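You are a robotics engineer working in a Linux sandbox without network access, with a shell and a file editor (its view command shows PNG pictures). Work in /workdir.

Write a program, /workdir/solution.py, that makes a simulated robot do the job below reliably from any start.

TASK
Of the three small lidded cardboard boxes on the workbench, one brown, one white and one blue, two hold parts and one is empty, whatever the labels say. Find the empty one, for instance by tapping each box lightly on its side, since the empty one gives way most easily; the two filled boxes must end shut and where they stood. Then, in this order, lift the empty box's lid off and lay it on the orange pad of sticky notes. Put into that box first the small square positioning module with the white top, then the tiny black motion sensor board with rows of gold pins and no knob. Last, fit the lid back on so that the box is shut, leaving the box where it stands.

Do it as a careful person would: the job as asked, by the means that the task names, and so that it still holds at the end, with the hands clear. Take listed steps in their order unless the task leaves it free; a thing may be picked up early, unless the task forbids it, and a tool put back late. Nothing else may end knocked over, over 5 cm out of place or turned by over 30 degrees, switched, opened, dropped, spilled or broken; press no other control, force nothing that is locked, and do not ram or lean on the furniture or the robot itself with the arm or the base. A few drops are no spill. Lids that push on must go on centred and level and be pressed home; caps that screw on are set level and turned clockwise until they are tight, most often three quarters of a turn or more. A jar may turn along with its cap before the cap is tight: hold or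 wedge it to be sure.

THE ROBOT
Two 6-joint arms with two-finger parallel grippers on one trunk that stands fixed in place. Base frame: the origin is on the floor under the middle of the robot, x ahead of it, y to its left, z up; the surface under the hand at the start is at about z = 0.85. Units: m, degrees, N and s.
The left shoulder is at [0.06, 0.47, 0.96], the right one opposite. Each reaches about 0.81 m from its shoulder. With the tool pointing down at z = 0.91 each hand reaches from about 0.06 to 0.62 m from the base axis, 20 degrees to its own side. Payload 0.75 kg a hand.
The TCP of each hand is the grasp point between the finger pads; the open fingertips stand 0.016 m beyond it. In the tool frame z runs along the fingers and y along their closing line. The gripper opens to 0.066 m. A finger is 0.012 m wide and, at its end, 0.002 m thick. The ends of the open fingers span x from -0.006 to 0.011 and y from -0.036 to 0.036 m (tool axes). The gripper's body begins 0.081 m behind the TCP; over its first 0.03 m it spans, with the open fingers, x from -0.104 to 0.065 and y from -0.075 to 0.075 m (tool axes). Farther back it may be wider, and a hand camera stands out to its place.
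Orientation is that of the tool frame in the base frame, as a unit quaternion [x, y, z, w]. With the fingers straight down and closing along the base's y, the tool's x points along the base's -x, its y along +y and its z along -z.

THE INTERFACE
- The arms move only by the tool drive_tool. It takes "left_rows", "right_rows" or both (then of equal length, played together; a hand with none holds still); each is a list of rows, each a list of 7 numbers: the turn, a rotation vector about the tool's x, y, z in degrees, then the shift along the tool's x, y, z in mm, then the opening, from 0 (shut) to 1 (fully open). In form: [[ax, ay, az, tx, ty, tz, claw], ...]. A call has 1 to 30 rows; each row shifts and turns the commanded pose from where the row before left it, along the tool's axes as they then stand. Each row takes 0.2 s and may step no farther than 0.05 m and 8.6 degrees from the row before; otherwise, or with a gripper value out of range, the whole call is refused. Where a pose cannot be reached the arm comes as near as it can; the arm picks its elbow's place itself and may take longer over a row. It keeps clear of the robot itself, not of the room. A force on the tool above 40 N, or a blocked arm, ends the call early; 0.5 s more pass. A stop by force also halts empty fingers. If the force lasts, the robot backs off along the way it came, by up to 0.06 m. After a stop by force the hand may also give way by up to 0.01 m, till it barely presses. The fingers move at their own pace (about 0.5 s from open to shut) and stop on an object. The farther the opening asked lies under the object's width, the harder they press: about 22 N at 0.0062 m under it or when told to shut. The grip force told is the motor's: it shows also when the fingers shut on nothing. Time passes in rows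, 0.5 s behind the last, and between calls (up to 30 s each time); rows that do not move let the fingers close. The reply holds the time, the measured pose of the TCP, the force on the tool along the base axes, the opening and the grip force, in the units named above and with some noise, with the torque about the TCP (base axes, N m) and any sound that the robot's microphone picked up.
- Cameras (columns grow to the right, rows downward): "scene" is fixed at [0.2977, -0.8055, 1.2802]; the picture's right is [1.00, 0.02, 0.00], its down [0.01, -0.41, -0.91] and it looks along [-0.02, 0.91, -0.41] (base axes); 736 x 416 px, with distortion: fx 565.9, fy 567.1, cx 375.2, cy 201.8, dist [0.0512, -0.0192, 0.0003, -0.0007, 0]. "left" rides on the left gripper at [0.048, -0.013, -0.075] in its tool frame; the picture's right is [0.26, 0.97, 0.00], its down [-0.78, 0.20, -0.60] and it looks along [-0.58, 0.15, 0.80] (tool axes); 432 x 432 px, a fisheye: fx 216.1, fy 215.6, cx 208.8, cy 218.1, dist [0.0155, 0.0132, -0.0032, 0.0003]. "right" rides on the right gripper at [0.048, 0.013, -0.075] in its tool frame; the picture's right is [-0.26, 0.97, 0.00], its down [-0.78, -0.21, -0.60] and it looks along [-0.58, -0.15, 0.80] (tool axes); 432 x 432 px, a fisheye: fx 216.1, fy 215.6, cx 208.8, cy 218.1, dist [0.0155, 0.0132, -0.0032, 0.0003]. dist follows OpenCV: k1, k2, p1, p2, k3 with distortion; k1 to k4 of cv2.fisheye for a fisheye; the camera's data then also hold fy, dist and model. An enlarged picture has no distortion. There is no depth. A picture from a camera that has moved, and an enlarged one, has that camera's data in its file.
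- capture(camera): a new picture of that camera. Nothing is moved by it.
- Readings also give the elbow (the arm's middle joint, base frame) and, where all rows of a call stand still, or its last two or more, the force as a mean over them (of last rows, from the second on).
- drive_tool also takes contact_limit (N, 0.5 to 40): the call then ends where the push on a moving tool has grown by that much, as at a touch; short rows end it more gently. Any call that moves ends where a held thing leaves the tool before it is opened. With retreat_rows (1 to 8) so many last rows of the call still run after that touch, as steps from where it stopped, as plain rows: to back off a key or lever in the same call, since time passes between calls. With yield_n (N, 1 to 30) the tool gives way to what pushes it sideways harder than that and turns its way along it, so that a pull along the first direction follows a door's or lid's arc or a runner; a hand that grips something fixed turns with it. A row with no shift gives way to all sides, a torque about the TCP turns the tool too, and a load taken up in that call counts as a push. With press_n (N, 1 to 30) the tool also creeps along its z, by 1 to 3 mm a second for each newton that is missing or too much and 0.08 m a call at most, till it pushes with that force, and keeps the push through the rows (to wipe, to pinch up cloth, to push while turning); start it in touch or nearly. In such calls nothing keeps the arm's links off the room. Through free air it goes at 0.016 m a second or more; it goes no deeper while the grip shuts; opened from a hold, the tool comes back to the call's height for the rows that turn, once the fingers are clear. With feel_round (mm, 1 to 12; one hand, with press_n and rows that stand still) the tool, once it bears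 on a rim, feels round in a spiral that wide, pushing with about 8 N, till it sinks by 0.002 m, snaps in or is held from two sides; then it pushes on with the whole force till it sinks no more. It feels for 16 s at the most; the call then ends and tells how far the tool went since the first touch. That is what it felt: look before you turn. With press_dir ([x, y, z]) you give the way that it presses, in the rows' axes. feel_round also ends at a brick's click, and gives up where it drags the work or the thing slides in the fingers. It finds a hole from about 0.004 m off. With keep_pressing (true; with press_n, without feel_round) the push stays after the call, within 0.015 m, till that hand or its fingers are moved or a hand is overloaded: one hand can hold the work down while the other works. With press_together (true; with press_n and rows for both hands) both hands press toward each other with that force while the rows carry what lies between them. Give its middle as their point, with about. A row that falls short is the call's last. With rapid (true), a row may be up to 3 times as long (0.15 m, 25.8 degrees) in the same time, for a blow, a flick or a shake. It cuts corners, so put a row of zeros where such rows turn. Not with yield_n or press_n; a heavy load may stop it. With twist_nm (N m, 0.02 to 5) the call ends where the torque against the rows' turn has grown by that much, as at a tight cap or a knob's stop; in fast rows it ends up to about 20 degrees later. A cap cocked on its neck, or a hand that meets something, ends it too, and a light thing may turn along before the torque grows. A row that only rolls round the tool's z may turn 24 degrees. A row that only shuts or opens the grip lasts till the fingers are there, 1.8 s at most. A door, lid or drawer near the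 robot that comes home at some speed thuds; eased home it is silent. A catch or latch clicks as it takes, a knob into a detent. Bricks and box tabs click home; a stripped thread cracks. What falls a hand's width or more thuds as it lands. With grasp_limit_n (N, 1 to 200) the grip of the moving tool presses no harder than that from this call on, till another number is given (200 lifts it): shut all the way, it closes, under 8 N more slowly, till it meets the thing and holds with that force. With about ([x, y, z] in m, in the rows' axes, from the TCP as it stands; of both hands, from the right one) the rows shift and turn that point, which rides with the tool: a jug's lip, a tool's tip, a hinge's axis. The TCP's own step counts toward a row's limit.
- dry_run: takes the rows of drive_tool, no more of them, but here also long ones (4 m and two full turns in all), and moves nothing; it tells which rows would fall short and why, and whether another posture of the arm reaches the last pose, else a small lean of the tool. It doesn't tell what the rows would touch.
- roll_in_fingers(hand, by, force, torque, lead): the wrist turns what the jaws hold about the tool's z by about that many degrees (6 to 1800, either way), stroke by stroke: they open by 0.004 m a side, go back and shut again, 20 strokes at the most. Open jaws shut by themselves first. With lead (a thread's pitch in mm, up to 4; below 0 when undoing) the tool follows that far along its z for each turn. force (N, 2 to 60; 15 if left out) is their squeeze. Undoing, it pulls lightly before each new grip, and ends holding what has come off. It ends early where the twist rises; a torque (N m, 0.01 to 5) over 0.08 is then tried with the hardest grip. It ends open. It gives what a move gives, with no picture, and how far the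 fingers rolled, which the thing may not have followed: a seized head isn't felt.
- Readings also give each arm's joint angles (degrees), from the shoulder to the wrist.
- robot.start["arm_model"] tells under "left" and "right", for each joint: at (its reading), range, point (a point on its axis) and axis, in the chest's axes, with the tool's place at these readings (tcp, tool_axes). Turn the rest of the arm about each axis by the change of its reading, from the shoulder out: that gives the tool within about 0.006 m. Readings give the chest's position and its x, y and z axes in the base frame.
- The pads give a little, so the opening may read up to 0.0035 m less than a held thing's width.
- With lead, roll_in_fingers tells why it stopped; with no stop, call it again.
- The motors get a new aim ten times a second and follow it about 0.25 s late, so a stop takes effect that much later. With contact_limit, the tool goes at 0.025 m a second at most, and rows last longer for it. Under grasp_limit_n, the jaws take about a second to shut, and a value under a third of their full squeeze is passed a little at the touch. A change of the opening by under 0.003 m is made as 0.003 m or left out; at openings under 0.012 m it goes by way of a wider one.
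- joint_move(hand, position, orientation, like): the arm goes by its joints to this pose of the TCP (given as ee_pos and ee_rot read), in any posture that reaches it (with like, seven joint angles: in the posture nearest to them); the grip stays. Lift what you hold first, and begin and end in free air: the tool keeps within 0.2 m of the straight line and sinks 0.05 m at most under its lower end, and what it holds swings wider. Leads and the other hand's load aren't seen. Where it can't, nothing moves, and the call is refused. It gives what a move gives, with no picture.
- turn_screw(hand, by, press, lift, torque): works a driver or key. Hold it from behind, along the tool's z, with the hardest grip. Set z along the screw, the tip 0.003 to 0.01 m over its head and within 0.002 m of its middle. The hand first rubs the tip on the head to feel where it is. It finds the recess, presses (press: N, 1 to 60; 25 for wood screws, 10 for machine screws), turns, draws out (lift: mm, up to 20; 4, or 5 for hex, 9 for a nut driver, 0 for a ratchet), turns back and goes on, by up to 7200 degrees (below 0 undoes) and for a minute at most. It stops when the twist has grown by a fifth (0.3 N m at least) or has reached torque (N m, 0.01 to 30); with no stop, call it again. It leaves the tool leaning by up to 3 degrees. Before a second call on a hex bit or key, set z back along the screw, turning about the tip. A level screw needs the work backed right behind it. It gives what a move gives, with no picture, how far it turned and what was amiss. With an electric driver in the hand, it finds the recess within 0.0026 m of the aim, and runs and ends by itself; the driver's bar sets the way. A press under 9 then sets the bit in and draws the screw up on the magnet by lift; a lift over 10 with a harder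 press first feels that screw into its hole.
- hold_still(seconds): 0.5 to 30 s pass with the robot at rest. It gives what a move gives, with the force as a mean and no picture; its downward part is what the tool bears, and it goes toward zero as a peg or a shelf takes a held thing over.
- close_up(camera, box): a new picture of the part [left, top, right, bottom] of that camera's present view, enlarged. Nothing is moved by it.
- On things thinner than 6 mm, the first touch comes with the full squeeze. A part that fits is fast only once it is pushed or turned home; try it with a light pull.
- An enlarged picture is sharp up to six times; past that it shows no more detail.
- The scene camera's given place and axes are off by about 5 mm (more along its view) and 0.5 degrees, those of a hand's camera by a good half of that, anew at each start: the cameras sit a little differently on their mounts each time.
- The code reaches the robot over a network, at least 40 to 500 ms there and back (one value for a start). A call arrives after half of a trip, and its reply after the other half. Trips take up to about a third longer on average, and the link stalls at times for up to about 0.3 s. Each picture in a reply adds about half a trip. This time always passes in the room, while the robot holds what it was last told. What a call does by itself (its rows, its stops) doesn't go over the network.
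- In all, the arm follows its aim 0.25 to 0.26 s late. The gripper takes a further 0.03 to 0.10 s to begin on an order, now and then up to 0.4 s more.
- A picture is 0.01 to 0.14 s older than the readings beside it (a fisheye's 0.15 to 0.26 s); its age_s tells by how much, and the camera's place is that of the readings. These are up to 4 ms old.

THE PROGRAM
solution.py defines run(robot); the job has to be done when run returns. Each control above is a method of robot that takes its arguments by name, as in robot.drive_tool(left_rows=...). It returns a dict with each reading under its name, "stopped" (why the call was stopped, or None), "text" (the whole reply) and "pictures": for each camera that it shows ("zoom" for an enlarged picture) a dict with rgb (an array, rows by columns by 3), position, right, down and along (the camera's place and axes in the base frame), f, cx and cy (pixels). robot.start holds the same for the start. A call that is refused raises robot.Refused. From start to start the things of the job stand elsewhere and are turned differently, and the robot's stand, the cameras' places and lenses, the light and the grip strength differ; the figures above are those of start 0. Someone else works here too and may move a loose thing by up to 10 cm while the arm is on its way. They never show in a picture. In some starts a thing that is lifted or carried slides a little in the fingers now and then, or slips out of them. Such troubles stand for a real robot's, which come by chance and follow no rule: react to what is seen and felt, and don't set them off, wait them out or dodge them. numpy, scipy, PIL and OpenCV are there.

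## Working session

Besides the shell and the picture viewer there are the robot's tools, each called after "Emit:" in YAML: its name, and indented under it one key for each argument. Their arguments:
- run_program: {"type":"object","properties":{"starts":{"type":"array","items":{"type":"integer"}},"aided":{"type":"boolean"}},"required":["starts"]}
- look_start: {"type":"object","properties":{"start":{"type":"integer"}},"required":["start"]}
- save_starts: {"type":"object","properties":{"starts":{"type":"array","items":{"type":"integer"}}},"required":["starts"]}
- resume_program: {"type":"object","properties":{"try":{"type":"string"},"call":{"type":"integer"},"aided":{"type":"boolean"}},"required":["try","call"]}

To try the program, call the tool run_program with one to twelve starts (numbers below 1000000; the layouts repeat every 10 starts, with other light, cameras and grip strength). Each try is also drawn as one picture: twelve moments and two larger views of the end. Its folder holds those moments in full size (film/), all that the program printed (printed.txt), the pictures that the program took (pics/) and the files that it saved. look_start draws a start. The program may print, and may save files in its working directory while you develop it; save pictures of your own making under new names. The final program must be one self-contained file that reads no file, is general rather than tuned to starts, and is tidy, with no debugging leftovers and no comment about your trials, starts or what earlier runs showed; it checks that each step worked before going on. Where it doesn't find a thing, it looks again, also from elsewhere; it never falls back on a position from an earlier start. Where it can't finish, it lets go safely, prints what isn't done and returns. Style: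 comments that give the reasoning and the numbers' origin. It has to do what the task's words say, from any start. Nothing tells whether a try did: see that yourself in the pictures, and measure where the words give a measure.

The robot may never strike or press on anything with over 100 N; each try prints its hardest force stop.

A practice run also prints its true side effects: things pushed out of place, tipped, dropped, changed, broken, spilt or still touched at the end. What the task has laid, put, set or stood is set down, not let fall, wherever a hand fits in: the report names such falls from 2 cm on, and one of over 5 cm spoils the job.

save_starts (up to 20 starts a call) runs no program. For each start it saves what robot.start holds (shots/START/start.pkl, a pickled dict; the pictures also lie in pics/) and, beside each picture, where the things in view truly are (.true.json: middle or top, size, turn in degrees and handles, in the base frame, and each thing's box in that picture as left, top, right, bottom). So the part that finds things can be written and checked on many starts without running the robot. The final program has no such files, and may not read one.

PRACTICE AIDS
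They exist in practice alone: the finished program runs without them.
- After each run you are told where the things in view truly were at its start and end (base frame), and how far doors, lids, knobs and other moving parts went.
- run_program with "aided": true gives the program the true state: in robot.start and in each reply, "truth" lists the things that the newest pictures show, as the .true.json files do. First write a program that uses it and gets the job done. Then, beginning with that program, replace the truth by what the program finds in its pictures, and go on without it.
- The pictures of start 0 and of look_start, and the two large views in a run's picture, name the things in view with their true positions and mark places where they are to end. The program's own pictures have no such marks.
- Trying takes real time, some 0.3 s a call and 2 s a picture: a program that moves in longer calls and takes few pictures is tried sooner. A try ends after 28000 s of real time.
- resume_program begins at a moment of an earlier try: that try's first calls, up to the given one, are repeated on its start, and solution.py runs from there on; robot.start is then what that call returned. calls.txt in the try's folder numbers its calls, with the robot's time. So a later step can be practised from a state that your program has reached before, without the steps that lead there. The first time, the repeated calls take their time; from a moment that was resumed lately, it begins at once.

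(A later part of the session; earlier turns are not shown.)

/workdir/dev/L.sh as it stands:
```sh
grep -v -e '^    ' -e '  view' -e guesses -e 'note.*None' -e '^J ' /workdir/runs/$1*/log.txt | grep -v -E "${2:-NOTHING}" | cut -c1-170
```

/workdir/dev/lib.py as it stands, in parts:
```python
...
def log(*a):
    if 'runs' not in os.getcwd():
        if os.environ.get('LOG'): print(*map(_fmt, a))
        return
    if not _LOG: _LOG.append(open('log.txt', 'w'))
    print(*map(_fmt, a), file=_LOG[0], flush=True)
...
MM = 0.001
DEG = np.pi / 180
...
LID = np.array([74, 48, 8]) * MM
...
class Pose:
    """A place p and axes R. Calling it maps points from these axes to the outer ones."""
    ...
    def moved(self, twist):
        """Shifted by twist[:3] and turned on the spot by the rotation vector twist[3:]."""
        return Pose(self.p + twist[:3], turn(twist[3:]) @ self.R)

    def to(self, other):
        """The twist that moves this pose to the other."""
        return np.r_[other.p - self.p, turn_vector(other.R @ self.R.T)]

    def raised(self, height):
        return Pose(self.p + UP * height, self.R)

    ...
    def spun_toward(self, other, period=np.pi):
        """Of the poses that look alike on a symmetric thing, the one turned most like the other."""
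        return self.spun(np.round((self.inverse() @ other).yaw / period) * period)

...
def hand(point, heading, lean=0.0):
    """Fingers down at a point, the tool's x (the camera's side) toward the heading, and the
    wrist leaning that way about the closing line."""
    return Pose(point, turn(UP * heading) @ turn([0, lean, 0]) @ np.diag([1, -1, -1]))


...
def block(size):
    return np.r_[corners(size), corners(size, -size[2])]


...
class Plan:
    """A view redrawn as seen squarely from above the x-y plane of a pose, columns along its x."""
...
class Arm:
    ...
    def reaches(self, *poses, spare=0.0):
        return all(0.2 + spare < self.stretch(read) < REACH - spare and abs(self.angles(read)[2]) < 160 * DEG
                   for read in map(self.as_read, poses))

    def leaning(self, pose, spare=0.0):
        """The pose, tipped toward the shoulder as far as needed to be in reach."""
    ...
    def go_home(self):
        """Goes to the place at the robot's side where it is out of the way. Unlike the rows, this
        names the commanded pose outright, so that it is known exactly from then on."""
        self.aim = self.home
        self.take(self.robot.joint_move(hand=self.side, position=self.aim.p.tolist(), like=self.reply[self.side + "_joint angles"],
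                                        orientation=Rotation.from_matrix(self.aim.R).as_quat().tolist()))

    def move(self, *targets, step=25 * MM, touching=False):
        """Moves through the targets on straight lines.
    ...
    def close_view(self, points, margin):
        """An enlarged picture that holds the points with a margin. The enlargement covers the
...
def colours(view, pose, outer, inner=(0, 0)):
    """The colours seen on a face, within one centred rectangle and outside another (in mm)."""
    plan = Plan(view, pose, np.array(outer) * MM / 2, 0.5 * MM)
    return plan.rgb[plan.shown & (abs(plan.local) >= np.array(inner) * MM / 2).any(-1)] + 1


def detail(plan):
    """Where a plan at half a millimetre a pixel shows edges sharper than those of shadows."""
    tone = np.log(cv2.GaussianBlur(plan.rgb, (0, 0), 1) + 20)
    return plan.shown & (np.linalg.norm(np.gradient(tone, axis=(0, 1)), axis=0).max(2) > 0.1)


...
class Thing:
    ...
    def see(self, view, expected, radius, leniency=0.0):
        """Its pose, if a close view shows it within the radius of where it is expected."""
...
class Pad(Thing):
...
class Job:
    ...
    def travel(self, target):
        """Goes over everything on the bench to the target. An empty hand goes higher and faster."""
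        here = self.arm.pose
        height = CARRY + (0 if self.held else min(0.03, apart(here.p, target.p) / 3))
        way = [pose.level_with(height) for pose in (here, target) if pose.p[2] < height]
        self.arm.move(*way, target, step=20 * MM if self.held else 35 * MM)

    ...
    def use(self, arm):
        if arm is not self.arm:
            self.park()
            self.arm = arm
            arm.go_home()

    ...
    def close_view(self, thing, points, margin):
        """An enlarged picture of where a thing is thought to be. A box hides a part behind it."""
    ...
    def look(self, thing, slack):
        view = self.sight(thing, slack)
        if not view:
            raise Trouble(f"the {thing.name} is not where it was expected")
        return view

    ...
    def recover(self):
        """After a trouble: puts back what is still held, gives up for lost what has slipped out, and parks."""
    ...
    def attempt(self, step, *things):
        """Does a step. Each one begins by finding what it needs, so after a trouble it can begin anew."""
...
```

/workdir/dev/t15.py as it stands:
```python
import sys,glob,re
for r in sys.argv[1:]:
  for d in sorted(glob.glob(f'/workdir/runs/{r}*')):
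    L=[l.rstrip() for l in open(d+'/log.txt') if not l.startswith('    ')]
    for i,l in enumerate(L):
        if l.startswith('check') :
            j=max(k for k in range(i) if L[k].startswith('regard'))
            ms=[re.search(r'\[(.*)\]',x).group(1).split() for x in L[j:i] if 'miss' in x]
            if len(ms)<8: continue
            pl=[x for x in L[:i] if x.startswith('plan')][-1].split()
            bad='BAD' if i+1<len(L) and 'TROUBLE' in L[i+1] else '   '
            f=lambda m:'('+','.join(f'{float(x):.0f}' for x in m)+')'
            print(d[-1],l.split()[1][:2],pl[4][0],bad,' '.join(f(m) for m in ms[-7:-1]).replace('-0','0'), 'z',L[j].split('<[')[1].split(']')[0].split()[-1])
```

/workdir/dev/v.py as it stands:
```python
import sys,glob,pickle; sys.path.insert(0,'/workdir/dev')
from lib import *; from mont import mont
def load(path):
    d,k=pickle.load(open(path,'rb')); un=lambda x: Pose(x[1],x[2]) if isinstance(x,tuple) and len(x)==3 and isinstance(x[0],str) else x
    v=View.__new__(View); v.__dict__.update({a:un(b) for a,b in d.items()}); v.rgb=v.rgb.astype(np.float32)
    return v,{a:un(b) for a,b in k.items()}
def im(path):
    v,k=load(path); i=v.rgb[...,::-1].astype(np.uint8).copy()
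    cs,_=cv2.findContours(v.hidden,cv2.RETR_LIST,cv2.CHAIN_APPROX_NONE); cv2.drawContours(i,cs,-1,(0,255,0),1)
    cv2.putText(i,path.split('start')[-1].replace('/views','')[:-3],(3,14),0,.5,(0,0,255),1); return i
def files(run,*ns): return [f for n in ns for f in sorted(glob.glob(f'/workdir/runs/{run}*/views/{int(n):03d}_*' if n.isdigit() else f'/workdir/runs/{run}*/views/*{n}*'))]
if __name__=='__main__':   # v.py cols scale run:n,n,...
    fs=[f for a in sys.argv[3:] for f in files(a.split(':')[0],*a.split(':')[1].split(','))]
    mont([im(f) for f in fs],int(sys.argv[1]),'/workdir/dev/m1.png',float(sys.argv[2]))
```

```bash
cd /workdir/dev && sh L.sh 032_start10 | sed -n '/STEP put_in/,$p' | head -90
```

```text
STEP put_in positioning module white box 178.60
plan positioning module 18.34 left <[417.3  75.2 851. ] yaw -158.6 tilt [-0. -0.]> 29.26
  miss [-0.6 -1.1 -1.9] 0
  miss [-0.4  0.1 -1.4] 0
  note positioning module <[418.2  71.7 855.9] yaw 20.8 tilt [0. 0.]> left level [-4.1 -0.7] rise 0.23
  miss [-1.   0.3  0.2] 0
  note positioning module <[418.3  71.5 855.2] yaw 20.7 tilt [0. 0.]> left level [-4.1 -0.7] rise 0.23
  again positioning module <[-0.  -0.2 -0.8] yaw -0.1 tilt [0. 0.]>
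  miss [-0.2 -0.8  1.4] 0
  miss [ 1.  -0.8 -0.9] 0
  miss [ 0.4 -0.3 -2. ] 0
  miss [ 0.2 -0.6  2.6] 0
  miss [-0.7 -0.   0.2] 0
gripped positioning module 22.30 <[ 0.3 -0.8 -4.5] yaw 179.9 tilt [-0.1  0.1]>
  miss [-0.1  0.3  2.8] 1
  miss [0.3 0.2 3.2] 0
regard positioning module <[-0.6  0.5  0.3] yaw -0.3 tilt [-0.2  0.3]>
TROUBLE the left arm was stopped: stopped in row 6 (left hand): the held thing left the tool; the commanded pose is now the measured one
STEP put_in positioning module white box 225.30
  miss [ 2.1 -3.8  0.8] 0
  miss [ 0.6 -0.1 -1.8] 0
  note white box <[428.9 -20.2 867.7] yaw 91.0 tilt [0.8 0.2]> left level [-3.3 -1. ] rise 3.89
  contents white box 0.89 0.005 0.018 -1.35
  miss [0.5 0.6 1.9] 0
  note positioning module <[428.8 114.1 839.1] yaw -13.8 tilt [0. 0.]> left level [-3.3 -1. ] rise 3.89
plan positioning module 15.61 left <[428.8 114.1 834.6] yaw 166.2 tilt [-0. -0.]> 52.34
  miss [0.9 1.5 0.5] 0
  note positioning module <[424.4 108.1 845.5] yaw 72.2 tilt [0. 0.]> left level [-3.3 -1. ] rise 3.89
  miss [ 0.9 -1.9  1.5] 0
  note positioning module <[424.5 106.7 847.3] yaw 75.4 tilt [0. 0.]> left level [-3.3 -1. ] rise 3.89
  again positioning module <[ 0.6 -1.4  1.8] yaw 3.2 tilt [0. 0.]>
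  miss [ 1.  -0.7  1.1] 0
  miss [ 0.6 -0.1 -9. ] 0
  miss [ 0.5  0.1 -9. ] 0
TROUBLE the left hand stays 9 mm off its aim
STEP put_in positioning module white box 273.80
  miss [-1.1  1.8  1.2] 1
  miss [ 0.9 -0.7  1.6] 0
plan positioning module 15.68 left <[424.5 106.7 842.8] yaw 165.4 tilt [0. 0.]> 47.31
  miss [0.5 0.8 5. ] 0
  note positioning module <[424.2 108.6 846.7] yaw 72.0 tilt [0. 0.]> left level [-3.3 -1. ] rise 3.89
  miss [-0.3  1.4  0.9] 0
  note positioning module <[430.9 106.3 835.4] yaw 76.2 tilt [0. 0.]> left level [-3.3 -1. ] rise 3.89
  again positioning module <[  7.1  -0.1 -11.3] yaw 4.2 tilt [0. 0.]>
  miss [ 1.2  1.  -7.1] 0
  miss [ 1.   1.3 -7. ] 0
  miss [ 0.8  1.5 -7. ] 0
  miss [ 0.4  1.5 -7. ] 0
TROUBLE the left hand stays 7 mm off its aim
STEP put_in positioning module white box 308.90
  miss [-2.   0.6  3.8] 1
  miss [0.2 1.1 1. ] 0
plan positioning module 15.75 left <[430.9 106.3 830.9] yaw 166.2 tilt [0. 0.]> 54.13
  miss [-1.5 -1.   5. ] 0
  note positioning module <[428.6 108.1 831. ] yaw 76.3 tilt [0. 0.]> left level [-3.3 -1. ] rise 3.89
  miss [-2.3  1.   2.4] 0
  note positioning module <[429.8 107.3 837.1] yaw 76.0 tilt [0. 0.]> left level [-3.3 -1. ] rise 3.89
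  again positioning module <[ 1.3 -0.5  6.1] yaw -0.3 tilt [0. 0.]>
  miss [-1.2  0.3 -5.5] 0
  miss [-1.1  0.1 -5.6] 0
  miss [-1.1  0.1 -5.6] 0
  miss [-1.1  0.3 -5.6] 0
  miss [-1.2  0.2 -5.6] 0
TROUBLE the left hand stays 6 mm off its aim
STEP put_in positioning module white box 345.70
  miss [-1.4  0.4 -0.2] 1
  miss [ 0.5 -1.1  2. ] 0
plan positioning module 15.73 left <[429.8 107.3 832.6] yaw 166.0 tilt [0. 0.]> 52.89
  miss [ 1.  -0.5  9.7] 0
  note positioning module <[429.7 108.  831.3] yaw 76.3 tilt [0. 0.]> left level [-3.3 -1. ] rise 3.89
  miss [-1.1 -0.2  2.9] 0
  note positioning module <[430.1 107.1 837.4] yaw 77.3 tilt [0. 0.]> left level [-3.3 -1. ] rise 3.89
  again positioning module <[ 0.7 -0.8  6.1] yaw 0.9 tilt [0. 0.]>
  miss [-1.1 -0.5 -5.1] 0
  miss [-1.  -0.6 -5.2] 0
  miss [-1.  -0.6 -5.2] 0
  miss [-1.  -0.5 -5.2] 0
  miss [-1.1 -0.2 -5.1] 0
TROUBLE the left hand stays 5 mm off its aim
STEP put_in positioning module white box 382.80
  miss [-0.3  1.1 -1.1] 1
  miss [ 0.3  1.3 -0.5] 0
plan positioning module 15.70 left <[430.1 107.1 832.9] yaw 167.3 tilt [0. 0.]> 53.91
  miss [0.2 0.1 7.2] 0
  note positioning module <[423.3 108.6 847.5] yaw 73.0 tilt [0. 0.]> left level [-3.3 -1. ] rise 3.89
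  miss [-0.   1.2  2.6] 0
  note positioning module <[424.5 106.8 847.2] yaw 74.9 tilt [0. 0.]> left level [-3.3 -1. ] rise 3.89
  again positioning module <[ 1.7 -1.4 -0.3] yaw 1.9 tilt [0. 0.]>
  miss [ 0.9 -0.5  4.9] 0
  miss [0.3 0.6 3.5] 0
```

```bash
cd /workdir/dev && grep -E "view.*module" ../runs/032_start10/log.txt | head -12; python3 - <<'EOF'
import subprocess
EOF
ls ../runs/032_start10/views | sed -n 20,40p
```

```text
  view 18 scan positioning module
  view 36 look positioning module
  view 37 look positioning module
  view 38 held positioning module
  view 41 scan positioning module
  view 42 look positioning module
  view 43 look positioning module
  view 44 look positioning module
  view 45 look positioning module
  view 46 look positioning module
  view 47 look positioning module
  view 48 look positioning module
020_scan_motion_sensor_board.pk
021_scan_motion_sensor_board.pk
022_scan_motion_sensor_board.pk
023_wide.pk
024_scan_pad_of_sticky_notes.pk
025_scan_motion_sensor_board.pk
026_scan_motion_sensor_board.pk
027_scan_motion_sensor_board.pk
028_look_white_lid.pk
029_look_white_lid.pk
030_held_white_lid.pk
031_held_white_lid.pk
032_look_white_box.pk
033_held_white_lid.pk
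034_look_pad_of_sticky_notes.pk
035_look_white_lid.pk
036_look_positioning_module.pk
037_look_positioning_module.pk
038_held_positioning_module.pk
039_look_white_box.pk
040_wide.pk
```

```bash
cd /workdir/dev && python3 v.py 3 0.7 032_start10:37,40,41,42,43,45
```

```text
(no output)
```

View /workdir/dev/m1.png

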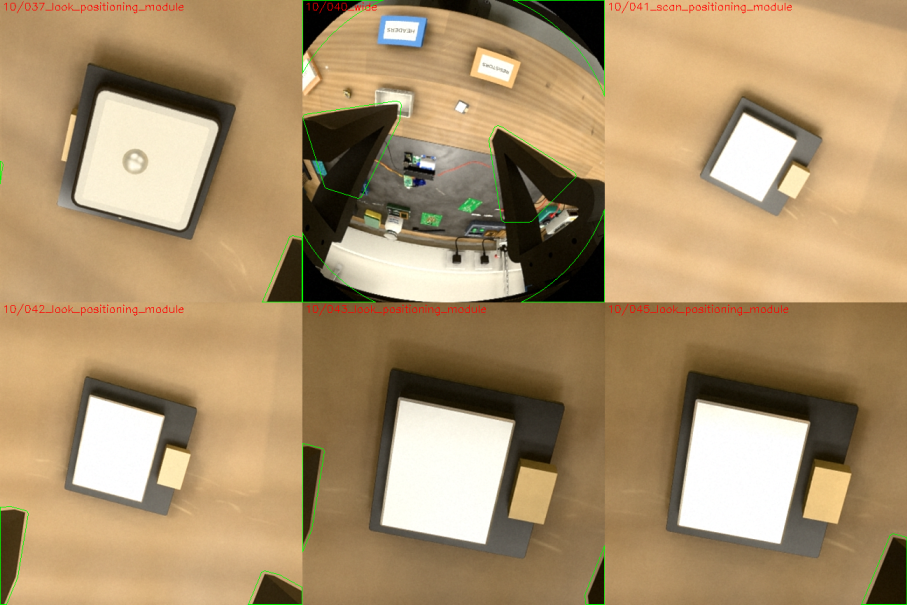

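```bash
cd /workdir/dev && grep -E "view.*(dropped|look_motion|look motion|white box)" ../runs/031_start6/log.txt | tail -12; ls ../runs/032_start1[48]/views | grep -E "look_motion|held_motion"
```

```text
  view 82 dropped
  view 83 look white box
  view 87 look motion sensor board
  view 88 look motion sensor board
  view 91 look white box
  view 92 dropped
  view 93 look white box
  view 179 look white box
  view 180 dropped
  view 189 dropped
  view 196 look white box
  view 197 look white box
030_look_motion_sensor_board.pk
031_look_motion_sensor_board.pk
032_held_motion_sensor_board.pk
033_held_motion_sensor_board.pk
053_look_motion_sensor_board.pk
054_look_motion_sensor_board.pk
055_held_motion_sensor_board.pk
056_held_motion_sensor_board.pk
```

```bash
cd /workdir/dev && python3 v.py 3 0.7 032_start18:30,31,32 032_start14:54 031_start6:88,93
```

```text
(no output)
```

View /workdir/dev/m1.png

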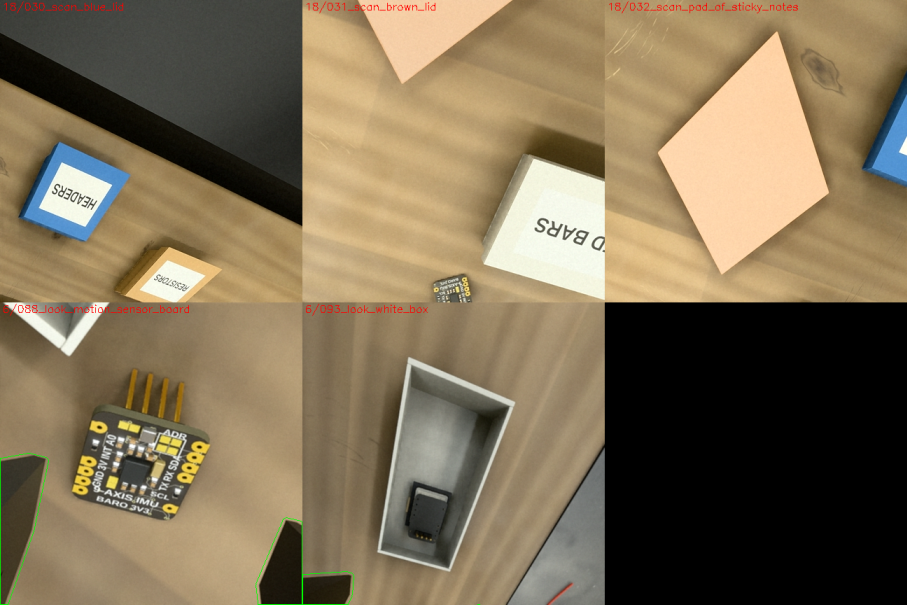

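```bash
cd /workdir/dev && grep -v -e miss -e guesses ../runs/032_start11/log.txt | sed -n '/STEP open_if/,/STEP put_in/p' | awk '/^    fit/{n++; q=q" "$NF; next} {if(n){print "      fits" q; n=0;q=""} print}' | cut -c1-150 | head -70
```

```text
STEP open_if_empty white box 145.30
plan white lid 30.60 right <[374.6  37.6 867.5] yaw -93.0 tilt [ 0.8 14.8]> 10.90
  view 40 look white lid
      fits 0.71 1.00
  note white lid <[376.9  35.8 875.6] yaw 88.4 tilt [-0. -0.]> right level [-2.6  0.4] rise -3.01
  view 41 look white lid
      fits 1.00
  note white lid <[379.2  37.4 874.2] yaw 88.3 tilt [ 0.3 -0.1]> right level [-2.9  0.2] rise -4.22
  again white lid <[ 1.6 -2.5  0. ] yaw -0.0 tilt [0. 0.]>
roll right -4.50
gripped white lid 48.20 <[-0.7  0.  -4.8] yaw -179.7 tilt [-14.9  -0.1]>
  view 42 held white lid
      fits 0.96
regard white lid <[0.3 0.  1.3] yaw -0.0 tilt [-0.1  0.1]>
  view 43 held white lid
      fits 1.00
regard white lid <[-0.  0.  0.] yaw -0.0 tilt [0.  0.1]>
  view 44 look white box
      fits 0.97
  note white box <[379.3  38.6 869.9] yaw 90.5 tilt [-0.2 -0.2]> right level [-2.4  0.7] rise -2.48
  contents white box 0.67 0.028 0.079 -4.83
  view 45 held white lid
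      fits 0.99
regard white lid <[ 0.1  0.  -0.1] yaw -0.0 tilt [-0.1 -0. ]>
  view 46 look pad of sticky notes
      fits 1.00 1.00 1.00 1.00 1.00 1.00 1.00 1.00 1.00 1.00 1.00 1.00 1.00 1.00 1.00 1.00
  note pad of sticky notes None right level [-2.4  0.7] rise -2.48
  view 47 wide
  view 48 scan pad of sticky notes
      fits 0.54 0.38 0.31 0.28 0.32 0.30 0.26 0.32 0.31 0.27 0.29 0.30 0.28 0.32 0.30 0.28
  note pad of sticky notes None right level [-2.4  0.7] rise -2.48
TROUBLE the pad of sticky notes is not where it was expected
STEP open_if_empty white box 188.70
  view 49 wide
  view 50 scan pad of sticky notes
      fits 0.00 1.00 1.00 1.00 1.00 1.00 1.00 1.00 1.00 1.00 1.00 1.00 1.00 1.00 1.00 1.00
  note pad of sticky notes None right level [-2.4  0.7] rise -2.48
  view 51 scan pad of sticky notes
      fits 0.55 0.80 0.80 0.80 0.64 0.66 0.80 0.74 0.80 0.74 0.65 0.73 0.73 0.73 0.73 0.73
  note pad of sticky notes None right level [-2.4  0.7] rise -2.48
  view 52 wide
  view 53 scan pad of sticky notes
      fits 0.00 1.00
  note pad of sticky notes <[ 287.3 -116.8  858.3] yaw 55.1 tilt [ 1.5 -0.4]> right level [-3.5 -0.2] rise 2.45
plan white lid 30.16 right <[379.8  37.1 869.7] yaw 90.2 tilt [ 0.2 15.2]> 10.19
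  view 54 look white lid
      fits 0.99
  note white lid <[380.4  36.  884. ] yaw 90.0 tilt [-2.1 -5.7]> right level [-3.5 -0.2] rise 2.45
  view 55 look white lid
      fits 1.00
  note white lid <[381.7  36.3 883.6] yaw 90.5 tilt [-1.3 -6.7]> right level [-3.5 -0.2] rise 2.45
  again white lid <[ 0.3 -1.3 -0.5] yaw 0.4 tilt [-1.  -0.8]>
gripped white lid 47.70 <[ 1.1  0.9 -5.2] yaw -0.2 tilt [14.8 -0.1]>
  view 56 held white lid
      fits 0.96
regard white lid <[-0.2  0.1 -0.4] yaw -0.3 tilt [1.1 0.5]>
  view 57 held white lid
      fits 1.00
regard white lid <[-0. -0.  0.] yaw 0.0 tilt [ 0.1 -0. ]>
  view 58 look pad of sticky notes
      fits 1.00 1.00 1.00 1.00 1.00 1.00 1.00 1.00 1.00 1.00 1.00 1.00 1.00 1.00 1.00 1.00
  note pad of sticky notes None right level [-3.5 -0.2] rise 2.45
  view 59 wide
  view 60 scan pad of sticky notes
      fits 0.00 1.00
  note pad of sticky notes <[ 295.1 -116.1  865.7] yaw 53.6 tilt [-1.3 -0.5]> right level [-2.8  0.9] rise -2.62
  view 61 held white lid
      fits 1.00
regard white lid <[-0.  0. -0.] yaw -0.0 tilt [ 0. -0.]>
  view 62 look pad of sticky notes
```

```bash
cd /workdir/dev && cat > M.sh <<'EOF'
# M.sh run_start from_pattern to_pattern : compact log with fit qualities
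grep -v -e '  miss' -e guesses -e 'module rim' /workdir/runs/$1*/log.txt | sed -n "/$2/,/${3:-NOTHING}/p" | awk '/^    fit/{n++; if(n<7) q=q" "$NF; next} {if(n){print "      fits(" n ")" q; n=0;q=""} print}' | sed -e 's/ level .*//' -e 's/positioning //; s/motion sensor board/sensor/; s/ of sticky notes//' | cut -c1-130
EOF
sh M.sh 032_start26 'STEP shut' | head -70; python3 t15.py 032
```

```text
STEP shut white box 241.90
plan white lid 13.31 left <[303.    9.  861.5] yaw 98.4 tilt [0. 0.]> 7.50
  view 44 look white lid
      fits(1) 1.00
  note white lid <[302.1   6.4 868.8] yaw 98.3 tilt [-0.1 -0.2]> left
  view 45 look white lid
      fits(13) 0.90 0.90 0.90 0.90 0.90 0.90
  note white lid <[303.4   5.8 868.4] yaw 98.4 tilt [-0.1 -0.5]> left
  again white lid <[-1.  -1.2  0. ] yaw 0.0 tilt [0. 0.]>
roll left 3.53
gripped white lid 47.70 <[-0.4  0.1 -7. ] yaw -0.0 tilt [ 0.1 -0.1]>
  view 46 held white lid
      fits(16) 0.86 0.86 0.86 0.86 0.86 0.86
regard white lid <[ 3.5 -0.2  0.2] yaw 0.5 tilt [4.2 0. ]>
  view 47 held white lid
      fits(1) 0.96
regard white lid <[-2.6  0.2 -1.2] yaw -0.5 tilt [-3.  -0.6]>
  view 48 look white box
      fits(1) 1.00
  note white box <[379.  189.3 869.5] yaw 89.5 tilt [-0.1  0.8]> left
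  view 49 look white box
      fits(1) 1.00
  note white box <[379.  189.4 871.9] yaw 89.6 tilt [-0.2 -0.1]> left
  again white box <[-0.4  0.1  0. ] yaw 0.0 tilt [0. 0.]>
roll left 3.10
  view 50 held white lid
      fits(16) 0.88 0.88 0.88 0.88 0.88 0.88
regard white lid <[-0.1 -0.  -0.1] yaw 0.0 tilt [-0.1  0. ]>
  view 51 look white lid
      fits(1) 1.00
  note white lid <[379.2 189.2 877.2] yaw 89.9 tilt [-0.   5.3]> left
check white lid <[-0.2 -0.7  4.2] yaw -0.1 tilt [5.3 0. ]>
TROUBLE the white lid does not sit right on the white box
STEP shut white box 305.90
plan white lid 9.08 left <[379.2 188.6 871.1] yaw 89.9 tilt [ 0.1 -0.3]> 10.21
  view 52 look white lid
      fits(16) 0.78 0.78 0.78 0.78 0.78 0.78
  note white lid None left
  view 53 wide
  view 54 scan white lid
      fits(44) 0.58 0.77 0.77 0.77 0.74 0.80
  note white lid <[379.9 188.9 877.5] yaw 89.8 tilt [0.8 6.2]> left
TROUBLE the white lid is not where it was expected
STEP shut white box 320.60
plan white lid 10.27 left <[379.8 188.2 871.4] yaw 89.7 tilt [-0.8 -1.2]> 9.53
  view 55 look white lid
      fits(16) 0.75 0.76 0.75 0.76 0.76 0.75
  note white lid None left
  view 56 wide
  view 57 scan white lid
      fits(56) 0.60 0.77 0.75 0.54 0.77 0.74
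  note white lid <[365.2 194.  857.3] yaw 88.1 tilt [-4.8  3.4]> left
TROUBLE the white lid is not where it was expected
STEP shut white box 338.80
plan white lid 164.53 left <[365.7 193.7 851.4] yaw 88.3 tilt [ 4.9 -0.9]> -2.20
  view 58 look white lid
      fits(16) 0.50 0.61 0.61 0.61 0.60 0.60
  note white lid None left
  view 59 wide
  view 60 scan white lid
      fits(2) 0.52 1.00
  note white lid <[379.2 189.2 876.9] yaw 89.7 tilt [0.7 5.6]> left
TROUBLE the white lid is not where it was expected
STEP shut white box 358.00
plan white lid 9.64 left <[379.1 188.7 870.9] yaw 89.7 tilt [-0.6 -0.6]> 10.22
  view 61 look white lid
      fits(16) 0.78 0.78 0.78 0.78 0.78 0.78
  note white lid None left
  view 62 wide
  view 63 scan white lid
1 wh r BAD (-2,2,-1) (0,0,0) (0,0,1) (1,-3,-10) (-2,-3,-10) (-2,-3,-13) z -0.
1 wh l     (0,0,1) (-1,-2,0) (0,0,1) (1,1,-2) (-2,2,-3) (-1,1,-5) z 0.
2 wh r BAD (1,-1,0) (0,-2,-1) (0,1,1) (0,1,-5) (-2,-1,-2) (-2,0,-2) z -0.1
2 wh r     (-1,0,0) (1,1,-1) (1,0,0) (0,0,-2) (0,0,0) (0,0,-3) z -0.
3 wh r     (3,0,0) (1,1,-1) (-1,0,-1) (0,0,0) (-2,0,-1) (-2,-1,-3) z -0.1
4 wh l     (2,-2,1) (0,-1,1) (0,-1,1) (0,0,0) (-1,2,-2) (-1,2,-2) z -0.
5 wh r     (1,0,0) (-1,0,0) (0,1,0) (0,-2,-4) (0,-2,-2) (0,-2,-2) z -0.
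7 wh l     (1,0,0) (1,-2,1) (0,0,0) (1,-1,0) (0,0,0) (0,-1,-2) z 0.
8 wh l     (1,0,2) (0,0,0) (0,0,0) (0,0,0) (-2,2,-3) (-2,2,-3) z -0.
9 wh r     (0,0,2) (0,0,2) (0,0,1) (-1,-1,0) (-1,0,0) (0,0,-2) z -0.
6 wh l BAD (1,-1,2) (0,0,0) (0,0,0) (-1,0,-3) (-2,2,-4) (-2,1,-5) z -0.1
6 wh l     (0,0,1) (1,0,1) (1,0,0) (0,0,-1) (-1,1,0) (-1,1,-2) z -0.
```

```bash
cd /workdir/dev && python3 v.py 3 0.7 032_start11:46,50,53 032_start26:46,52,55; python3 - <<'EOF'
from v import *
for n in ('46','50','53','58','60'):
    v,k=load(files('032_start11',n)[0]); p=Pad('p',.86); p.confirm=lambda *a:True
    pose=p.see(v,k.get('expected') or Pose(k['point']),.02)
    print(n,np.median(colours(v,pose,(70,70)),0), detail(Plan(v, pose, 35 * MM, 0.5 * MM)).mean())
EOF
```

```text
46 [255.9 255.8 215.6] 0.0
50 [255.9 255.3 218.2] 0.0
53 [256. 241. 208.] 0.0
58 [255.8 248.2 213.6] 0.0
60 [256.  239.8 206.3] 0.0
```

View /workdir/dev/m1.png

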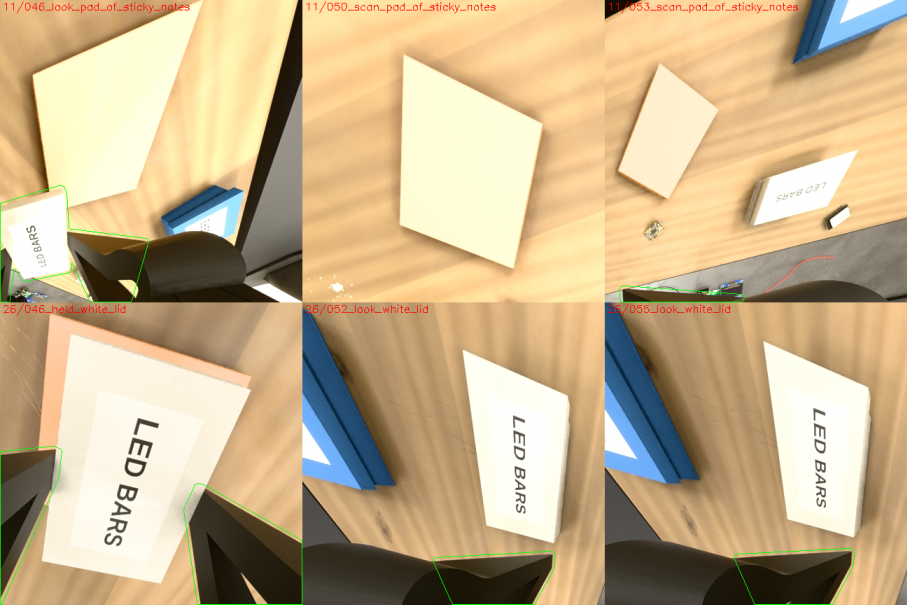

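```bash
cd /workdir/dev && for s in 11 12; do echo == $s; grep -v -e guesses -e '^    ' -e '  view' ../runs/032_start$s/log.txt | sed -n '/STEP shut/,/^check/p' | head -36 | sed -e 's/ level / /' | cut -c1-140; done
```

```text
== 11
STEP shut white box 663.60
plan white lid 39.78 right <[ 292.2 -116.8  862.7] yaw -126.3 tilt [10.2 13.9]> 6.00
  miss [-0.5 -1.2  0.8] 0
  miss [-0.8  1.5 -4.1] 0
  note white lid <[ 293.2 -118.7  871.7] yaw 53.2 tilt [-2.8  0.1]> right [-0.3  1.8] rise -8.59
  miss [-1.9  1.1 -0.6] 0
  note white lid <[ 290.3 -118.   861.5] yaw 53.8 tilt [2.4 0.6]> right [-2. -0.] rise -2.08
  again white lid <[ 1.4 -0.3  0. ] yaw 0.6 tilt [0. 0.]>
roll right -3.71
  miss [-0.8  1.4  1.8] 0
  miss [ 0.9 -0.8 -0.1] 0
gripped white lid 47.80 <[-1.  -0.5 -4.9] yaw -179.8 tilt [-17.1   0.1]>
  miss [-0.3  0.8  1.9] 1
  miss [-0.3  0.6  0.3] 0
regard white lid <[ 1.1 -0.  -0.7] yaw -0.2 tilt [-0.7 -0.1]>
  miss [ 0.9 -1.3 -0. ] 0
regard white lid <[-0.1 -0.   0.1] yaw 0.0 tilt [ 0.  -0.1]>
  note white box <[379.3  40.7 871.3] yaw 90.3 tilt [ 0.1 -0.6]> right [-2.6  0.5] rise -2.39
  miss [-2.7 -1.1  5.1] 0
  note white box <[379.8  41.1 867.6] yaw 90.9 tilt [ 2.2 -0. ]> right [-4.5 -0.6] rise 1.58
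  again white box <[ 0.9 -2.1  0. ] yaw 0.6 tilt [0. 0.]>
roll right -4.59
regard white lid <[ 0.  0. -0.] yaw -0.0 tilt [-0.  0.]>
  miss [-0.6 -1.1  7.7] 0
  miss [-1.2  0.3  0.9] 0
  miss [ 0.6  0.6 -2.9] 0
  miss [-0.   0.2 -2.1] 0
  miss [ 0.3  0.4 -1.6] 0
  miss [-0.7  1.2 -0.8] 0
  miss [-0.5  0.4 -0.4] 0
  miss [-1.5  2.2 -1.2] 0
  miss [-0.1  0.4  0.5] 0
  miss [-0.  -0.3  0.6] 0
  miss [ 0.8 -3.3 -9.5] 1
  miss [ -1.9  -3.2 -10.3] 1
  miss [ -1.6  -3.1 -12.9] 1
== 12
STEP shut white box 352.10
plan white lid 10.45 right <[ 313.2 -307.4  861.5] yaw -128.9 tilt [0. 0.]> 7.50
  miss [ 3.8 -0.5  0.1] 0
  note white lid <[ 313.2 -308.2  869.5] yaw 51.0 tilt [ 0.3 -0.6]> right [ 1.2 -0. ] rise -0.40
  miss [ 0.7 -0.5  1. ] 0
  note white lid <[ 313.5 -307.8  868.5] yaw 51.1 tilt [-0.3  0.3]> right [1.6 0.1] rise -0.89
  again white lid <[0.7 0.8 0. ] yaw 0.1 tilt [0. 0.]>
roll right -0.37
  miss [ 0.1 -0.3  2.1] 0
  miss [ 0.6 -1.1  1.1] 0
  miss [-1.4 -1.8  0.3] 0
  miss [-1.3 -1.1 -1.5] 0
  miss [ 0.4 -0.5 -0.3] 0
gripped white lid 47.60 <[ 0.3 -1.1 -6.3] yaw -179.7 tilt [-0.2  0. ]>
  miss [2.1 1.3 0.9] 1
  miss [1.9 1.4 1.8] 0
regard white lid <[ 0.3 -0.1 -0.7] yaw 0.2 tilt [-0.6 -0.3]>
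  miss [-0.7  2.5 -0.2] 0
regard white lid <[-0.1  0.   0.2] yaw 0.0 tilt [ 0.1 -0.1]>
  note white box <[379.5 -37.5 869.9] yaw 89.2 tilt [-0.1 -0.1]> right [1.6 0.2] rise 0.77
  miss [-0.3  1.6 -0.8] 0
  note white box <[379.3 -36.5 871.8] yaw 88.9 tilt [-0.1 -0.3]> right [1.5 0.5] rise 0.30
  again white box <[0.8 0.2 0. ] yaw -0.4 tilt [0. 0.]>
roll right -1.02
regard white lid <[ 0.  -0.  -0.1] yaw -0.0 tilt [-0.1  0.1]>
  miss [-0.9 -0.8 -0.7] 0
  miss [-0.3 -0.5  3.6] 0
  miss [1.5 0.5 1.9] 0
  miss [0.6 1.6 1.6] 0
  miss [-0.7  0.1  1.7] 0
  miss [-0.6 -0.6 -0.8] 0
  miss [ 0.9 -0.8  0.4] 0
  miss [ 0.6 -1.4 -0.5] 0
  miss [ 0.2 -1.9 -1. ] 0
  miss [-0.2  0.6  0.7] 0
  miss [ 0.3  0.7 -4.9] 1
```

```bash
cd /workdir/dev; cat e_fit.py
```

```text
RNG = np.random.default_rng(int(os.getcwd().split('start')[-1]))
STATE = {}
def fit_lid(self, box):
    arm = self.arm
    self.look_again(box, (self.aim(box) @ Pose([-0.04, 0, 0])).level_with(arm.pose.p[2]), 10 * MM)
    self.regard()
    rim = box.pose.spun_toward(self.aim(box) @ self.grip)
    corner = np.r_[np.sign(rim.inverse()(arm.shoulder)[:2]), 0]
    axis = unit(np.cross(UP, corner * BOX[[1, 0, 2]]))
    e = STATE['e']
    def at(x, y, depth, tilt, err=1):
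        pivot = Pose(corner * (BOX / 2 + (np.array([x, y, 0]) + err * e) * MM) - UP * (depth + err * e[2]) * MM, turn(axis * tilt * DEG))
        return rim @ pivot @ Pose(UP * LID[2] - corner * BOX / 2) @ self.grip.inverse()
    arm.move(at(6, 6, -15, 13), step=15 * MM)
    arm.settle(at(6, 6, -5, 13), 2 * MM)
    arm.settle(at(6, 6, 2.4, 13))
    ks = np.arange(1, 7) / 6
    if STATE['v'] == 'A':
        arm.settle(at(1, 1, 2.4, 13))
        arm.settle(at(-3, -3, 2.4, 13))
    else:
        arm.settle(at(3, -3, 2.4, 13))
        arm.settle(at(-3, -3, 2.4, 13))
    arm.move(*[at(-3 - 4 * k, -3 - 4 * k, 2.4 + 2 * k ** 3, 13 * (1 - k)) for k in ks], touching=True)
    arm.move(at(0, 0, 5.5, 0, 0), step=4 * MM, touching=True)
    arm.move(at(0, 0, 9, 0, 0), step=4 * MM, touching=True)
    self.release(14 * MM)
    try:
        self.check_lid(box.lid, box)
        log("RESULT", STATE['v'], e, box.name, arm.side, "ok")
    except Trouble:
        log("RESULT", STATE['v'], e, box.name, arm.side, "BAD", (rim.inverse() @ box.lid.pose).R[:2, 2] * corner[:2] / DEG)
Job.fit_lid = fit_lid

def run(robot):
    job = Job(robot)
    for arm in job.arms: arm.go_home()
    job.attempt(job.prepare)
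    job.attempt(job.find, *[b.lid for b in job.boxes])
    for k in range(4):
        for box in job.boxes:
            STATE['e'] = RNG.uniform(-1, 1, 3) * [2.5, 2.5, 1.5]
            for STATE['v'] in RNG.permutation(['A', 'B']):
                try:
                    job.attempt(job.shut, box)
                except Trouble as t:
                    print("gave up", t); return
    job.recover()
```

```bash
cd /workdir/dev
cat > e_play.py <<'EOF'

def run(robot):
    job = Job(robot)
    for arm in job.arms: arm.go_home()
    job.attempt(job.prepare)
    lid = job.boxes[0].lid
    job.attempt(job.find, lid)
    for arm in job.arms:
        poses = [arm.leaning(hand(lid.pose.p, lid.pose.yaw + s).raised(0.03), 0.03) for s in (0, np.pi)]
        poses = [p for p in poses if arm.reaches(p)]
        if not poses or poses[0].tilt > 25 * DEG: continue
        pose = poses[0]
        job.use(arm); job.travel(pose); job.look(lid, 0.02)
        ref = lid.pose
        def see(name):
            view = arm.close_view(ref(block(LID)), 0.015)
            p = lid.see(view, ref, 0.012)
            if p:
                d = ref.to(p.spun_toward(ref))
                log("PLAY", arm.side, name, d[:3] / MM, d[3:] / DEG, "dq", (arm.joints - q0) / DEG)
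        q0 = arm.joints
        for name, twist in [(f"{'xyzabc'[k]}{s:+d}", np.eye(6)[k] * s * (0.025 if k < 3 else 8 * DEG)) for k in range(6) for s in (1, -1)]:
            if name == 'z-1': twist = twist * 0.5
            arm.move(pose.moved(twist)); see("   at " + name)
            arm.move(pose); see("from " + name)
    job.recover()
EOF
cat lib.py e_play.py > ../solution.py
```

```text
(no output)
```

Emit:
run_program:
  starts: [11,12]

```text
start 11: the program ran to its end; ended at 221 s after 138 calls; force stops 0; side effects: none; picture: runs/033_start11/film.png
truly, at the start (base frame, m): box lid middle [0.38, 0.039, 0.869], turned -90.0 degrees; sticky notes middle [0.293, -0.118, 0.855], turned 144.0 degrees; positioning module middle [0.432, 0.132, 0.853], turned -139.0 degrees; parts box middle [0.38, 0.039, 0.861], turned -90.0 degrees; motion sensor board middle [0.378, -0.123, 0.856], turned 39.0 degrees; box lid middle [0.28, 0.199, 0.869], turned -90.0 degrees; parts box middle [0.28, 0.199, 0.861], turned -90.0 degrees; box lid middle [0.25, 0.039, 0.869], turned -90.0 degrees; parts box middle [0.25, 0.039, 0.861], turned -90.0 degrees; red lead middle [0.503, 0.095, 0.865]; black lead middle [0.499, -0.083, 0.864]; encoder knob middle [0.509, -0.031, 0.875], turned to 0.0 degrees (shut 0.0, open 360.0); display module middle [0.513, 0.016, 0.854], turned -88.0 degrees; protective film middle [0.513, 0.012, 0.86], turned -88.0 degrees; rotary encoder middle [0.513, -0.031, 0.859], turned -87.0 degrees; charger board middle [0.516, -0.01, 0.854], turned -89.0 degrees
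truly, at the end (base frame, m): box lid middle [0.38, 0.039, 0.869], turned -90.0 degrees; sticky notes middle [0.293, -0.118, 0.855], turned 144.0 degrees; positioning module middle [0.432, 0.132, 0.853], turned -139.0 degrees; parts box middle [0.38, 0.039, 0.861], turned -90.0 degrees; motion sensor board middle [0.378, -0.123, 0.856], turned 39.0 degrees; box lid middle [0.28, 0.199, 0.869], turned -90.0 degrees; parts box middle [0.28, 0.199, 0.861], turned -90.0 degrees; probe lead middle [0.542, 0.474, 0.857]; brass tip cleaner middle [0.56, -0.56, 0.863], turned -90.0 degrees; solder wire middle [0.538, -0.652, 0.876]; soldering iron middle [0.629, -0.475, 0.891], turned 0.0 degrees; iron cord middle [0.551, -0.632, 0.857]; solder spool middle [0.57, -0.655, 0.888], turned to -0.0 degrees (shut 0.0, open 360.0); solder reel stand middle [0.57, -0.655, 0.874], turned -90.0 degrees; test probe middle [0.615, 0.315, 0.857], turned -90.0 degrees; header board middle [0.63, -0.345, 0.858], turned -90.0 degrees
truly, parts that move: encoder knob turns from 0 (shut) to 360 (open) degrees: 0 at the start, 0 to 0 on the way, 0 at the end; solder spool turns from 0 (shut) to 360 (open) degrees: -0 at the start, -0 to -0 on the way, -0 at the end; servo tester switch turns from -12 (shut) to 12 (open) degrees: -12 at the start, -12 to -12 on the way, -12 at the end

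start 12: the program ran to its end; ended at 245 s after 141 calls; force stops 0; side effects: none; picture: runs/033_start12/film.png
truly, at the start (base frame, m): 
truly, at the end (base frame, m): box lid middle [0.38, -0.039, 0.869], turned -90.0 degrees; sticky notes middle [0.312, -0.309, 0.855], turned 141.0 degrees; positioning module middle [0.434, -0.06, 0.853], turned 85.0 degrees; parts box middle [0.38, -0.039, 0.861], turned -90.0 degrees; motion sensor board middle [0.426, -0.271, 0.856], turned 142.0 degrees; probe lead middle [0.542, 0.524, 0.857]; brass tip cleaner middle [0.56, -0.51, 0.863], turned -90.0 degrees; solder wire middle [0.538, -0.602, 0.876]; iron cord middle [0.552, -0.582, 0.857]; solder spool middle [0.57, -0.605, 0.888], turned to -0.0 degrees (shut 0.0, open 360.0); box lid middle [0.28, 0.121, 0.869], turned -90.0 degrees; soldering iron middle [0.629, -0.425, 0.891], turned 0.0 degrees; parts box middle [0.28, 0.121, 0.861], turned -90.0 degrees; solder reel stand middle [0.57, -0.605, 0.874], turned -90.0 degrees; probe lead middle [0.61, 0.495, 0.86]; test probe middle [0.615, 0.365, 0.857], turned -90.0 degrees
truly, parts that move: solder spool turns from 0 (shut) to 360 (open) degrees: -0 at the start, -0 to -0 on the way, -0 at the end
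```

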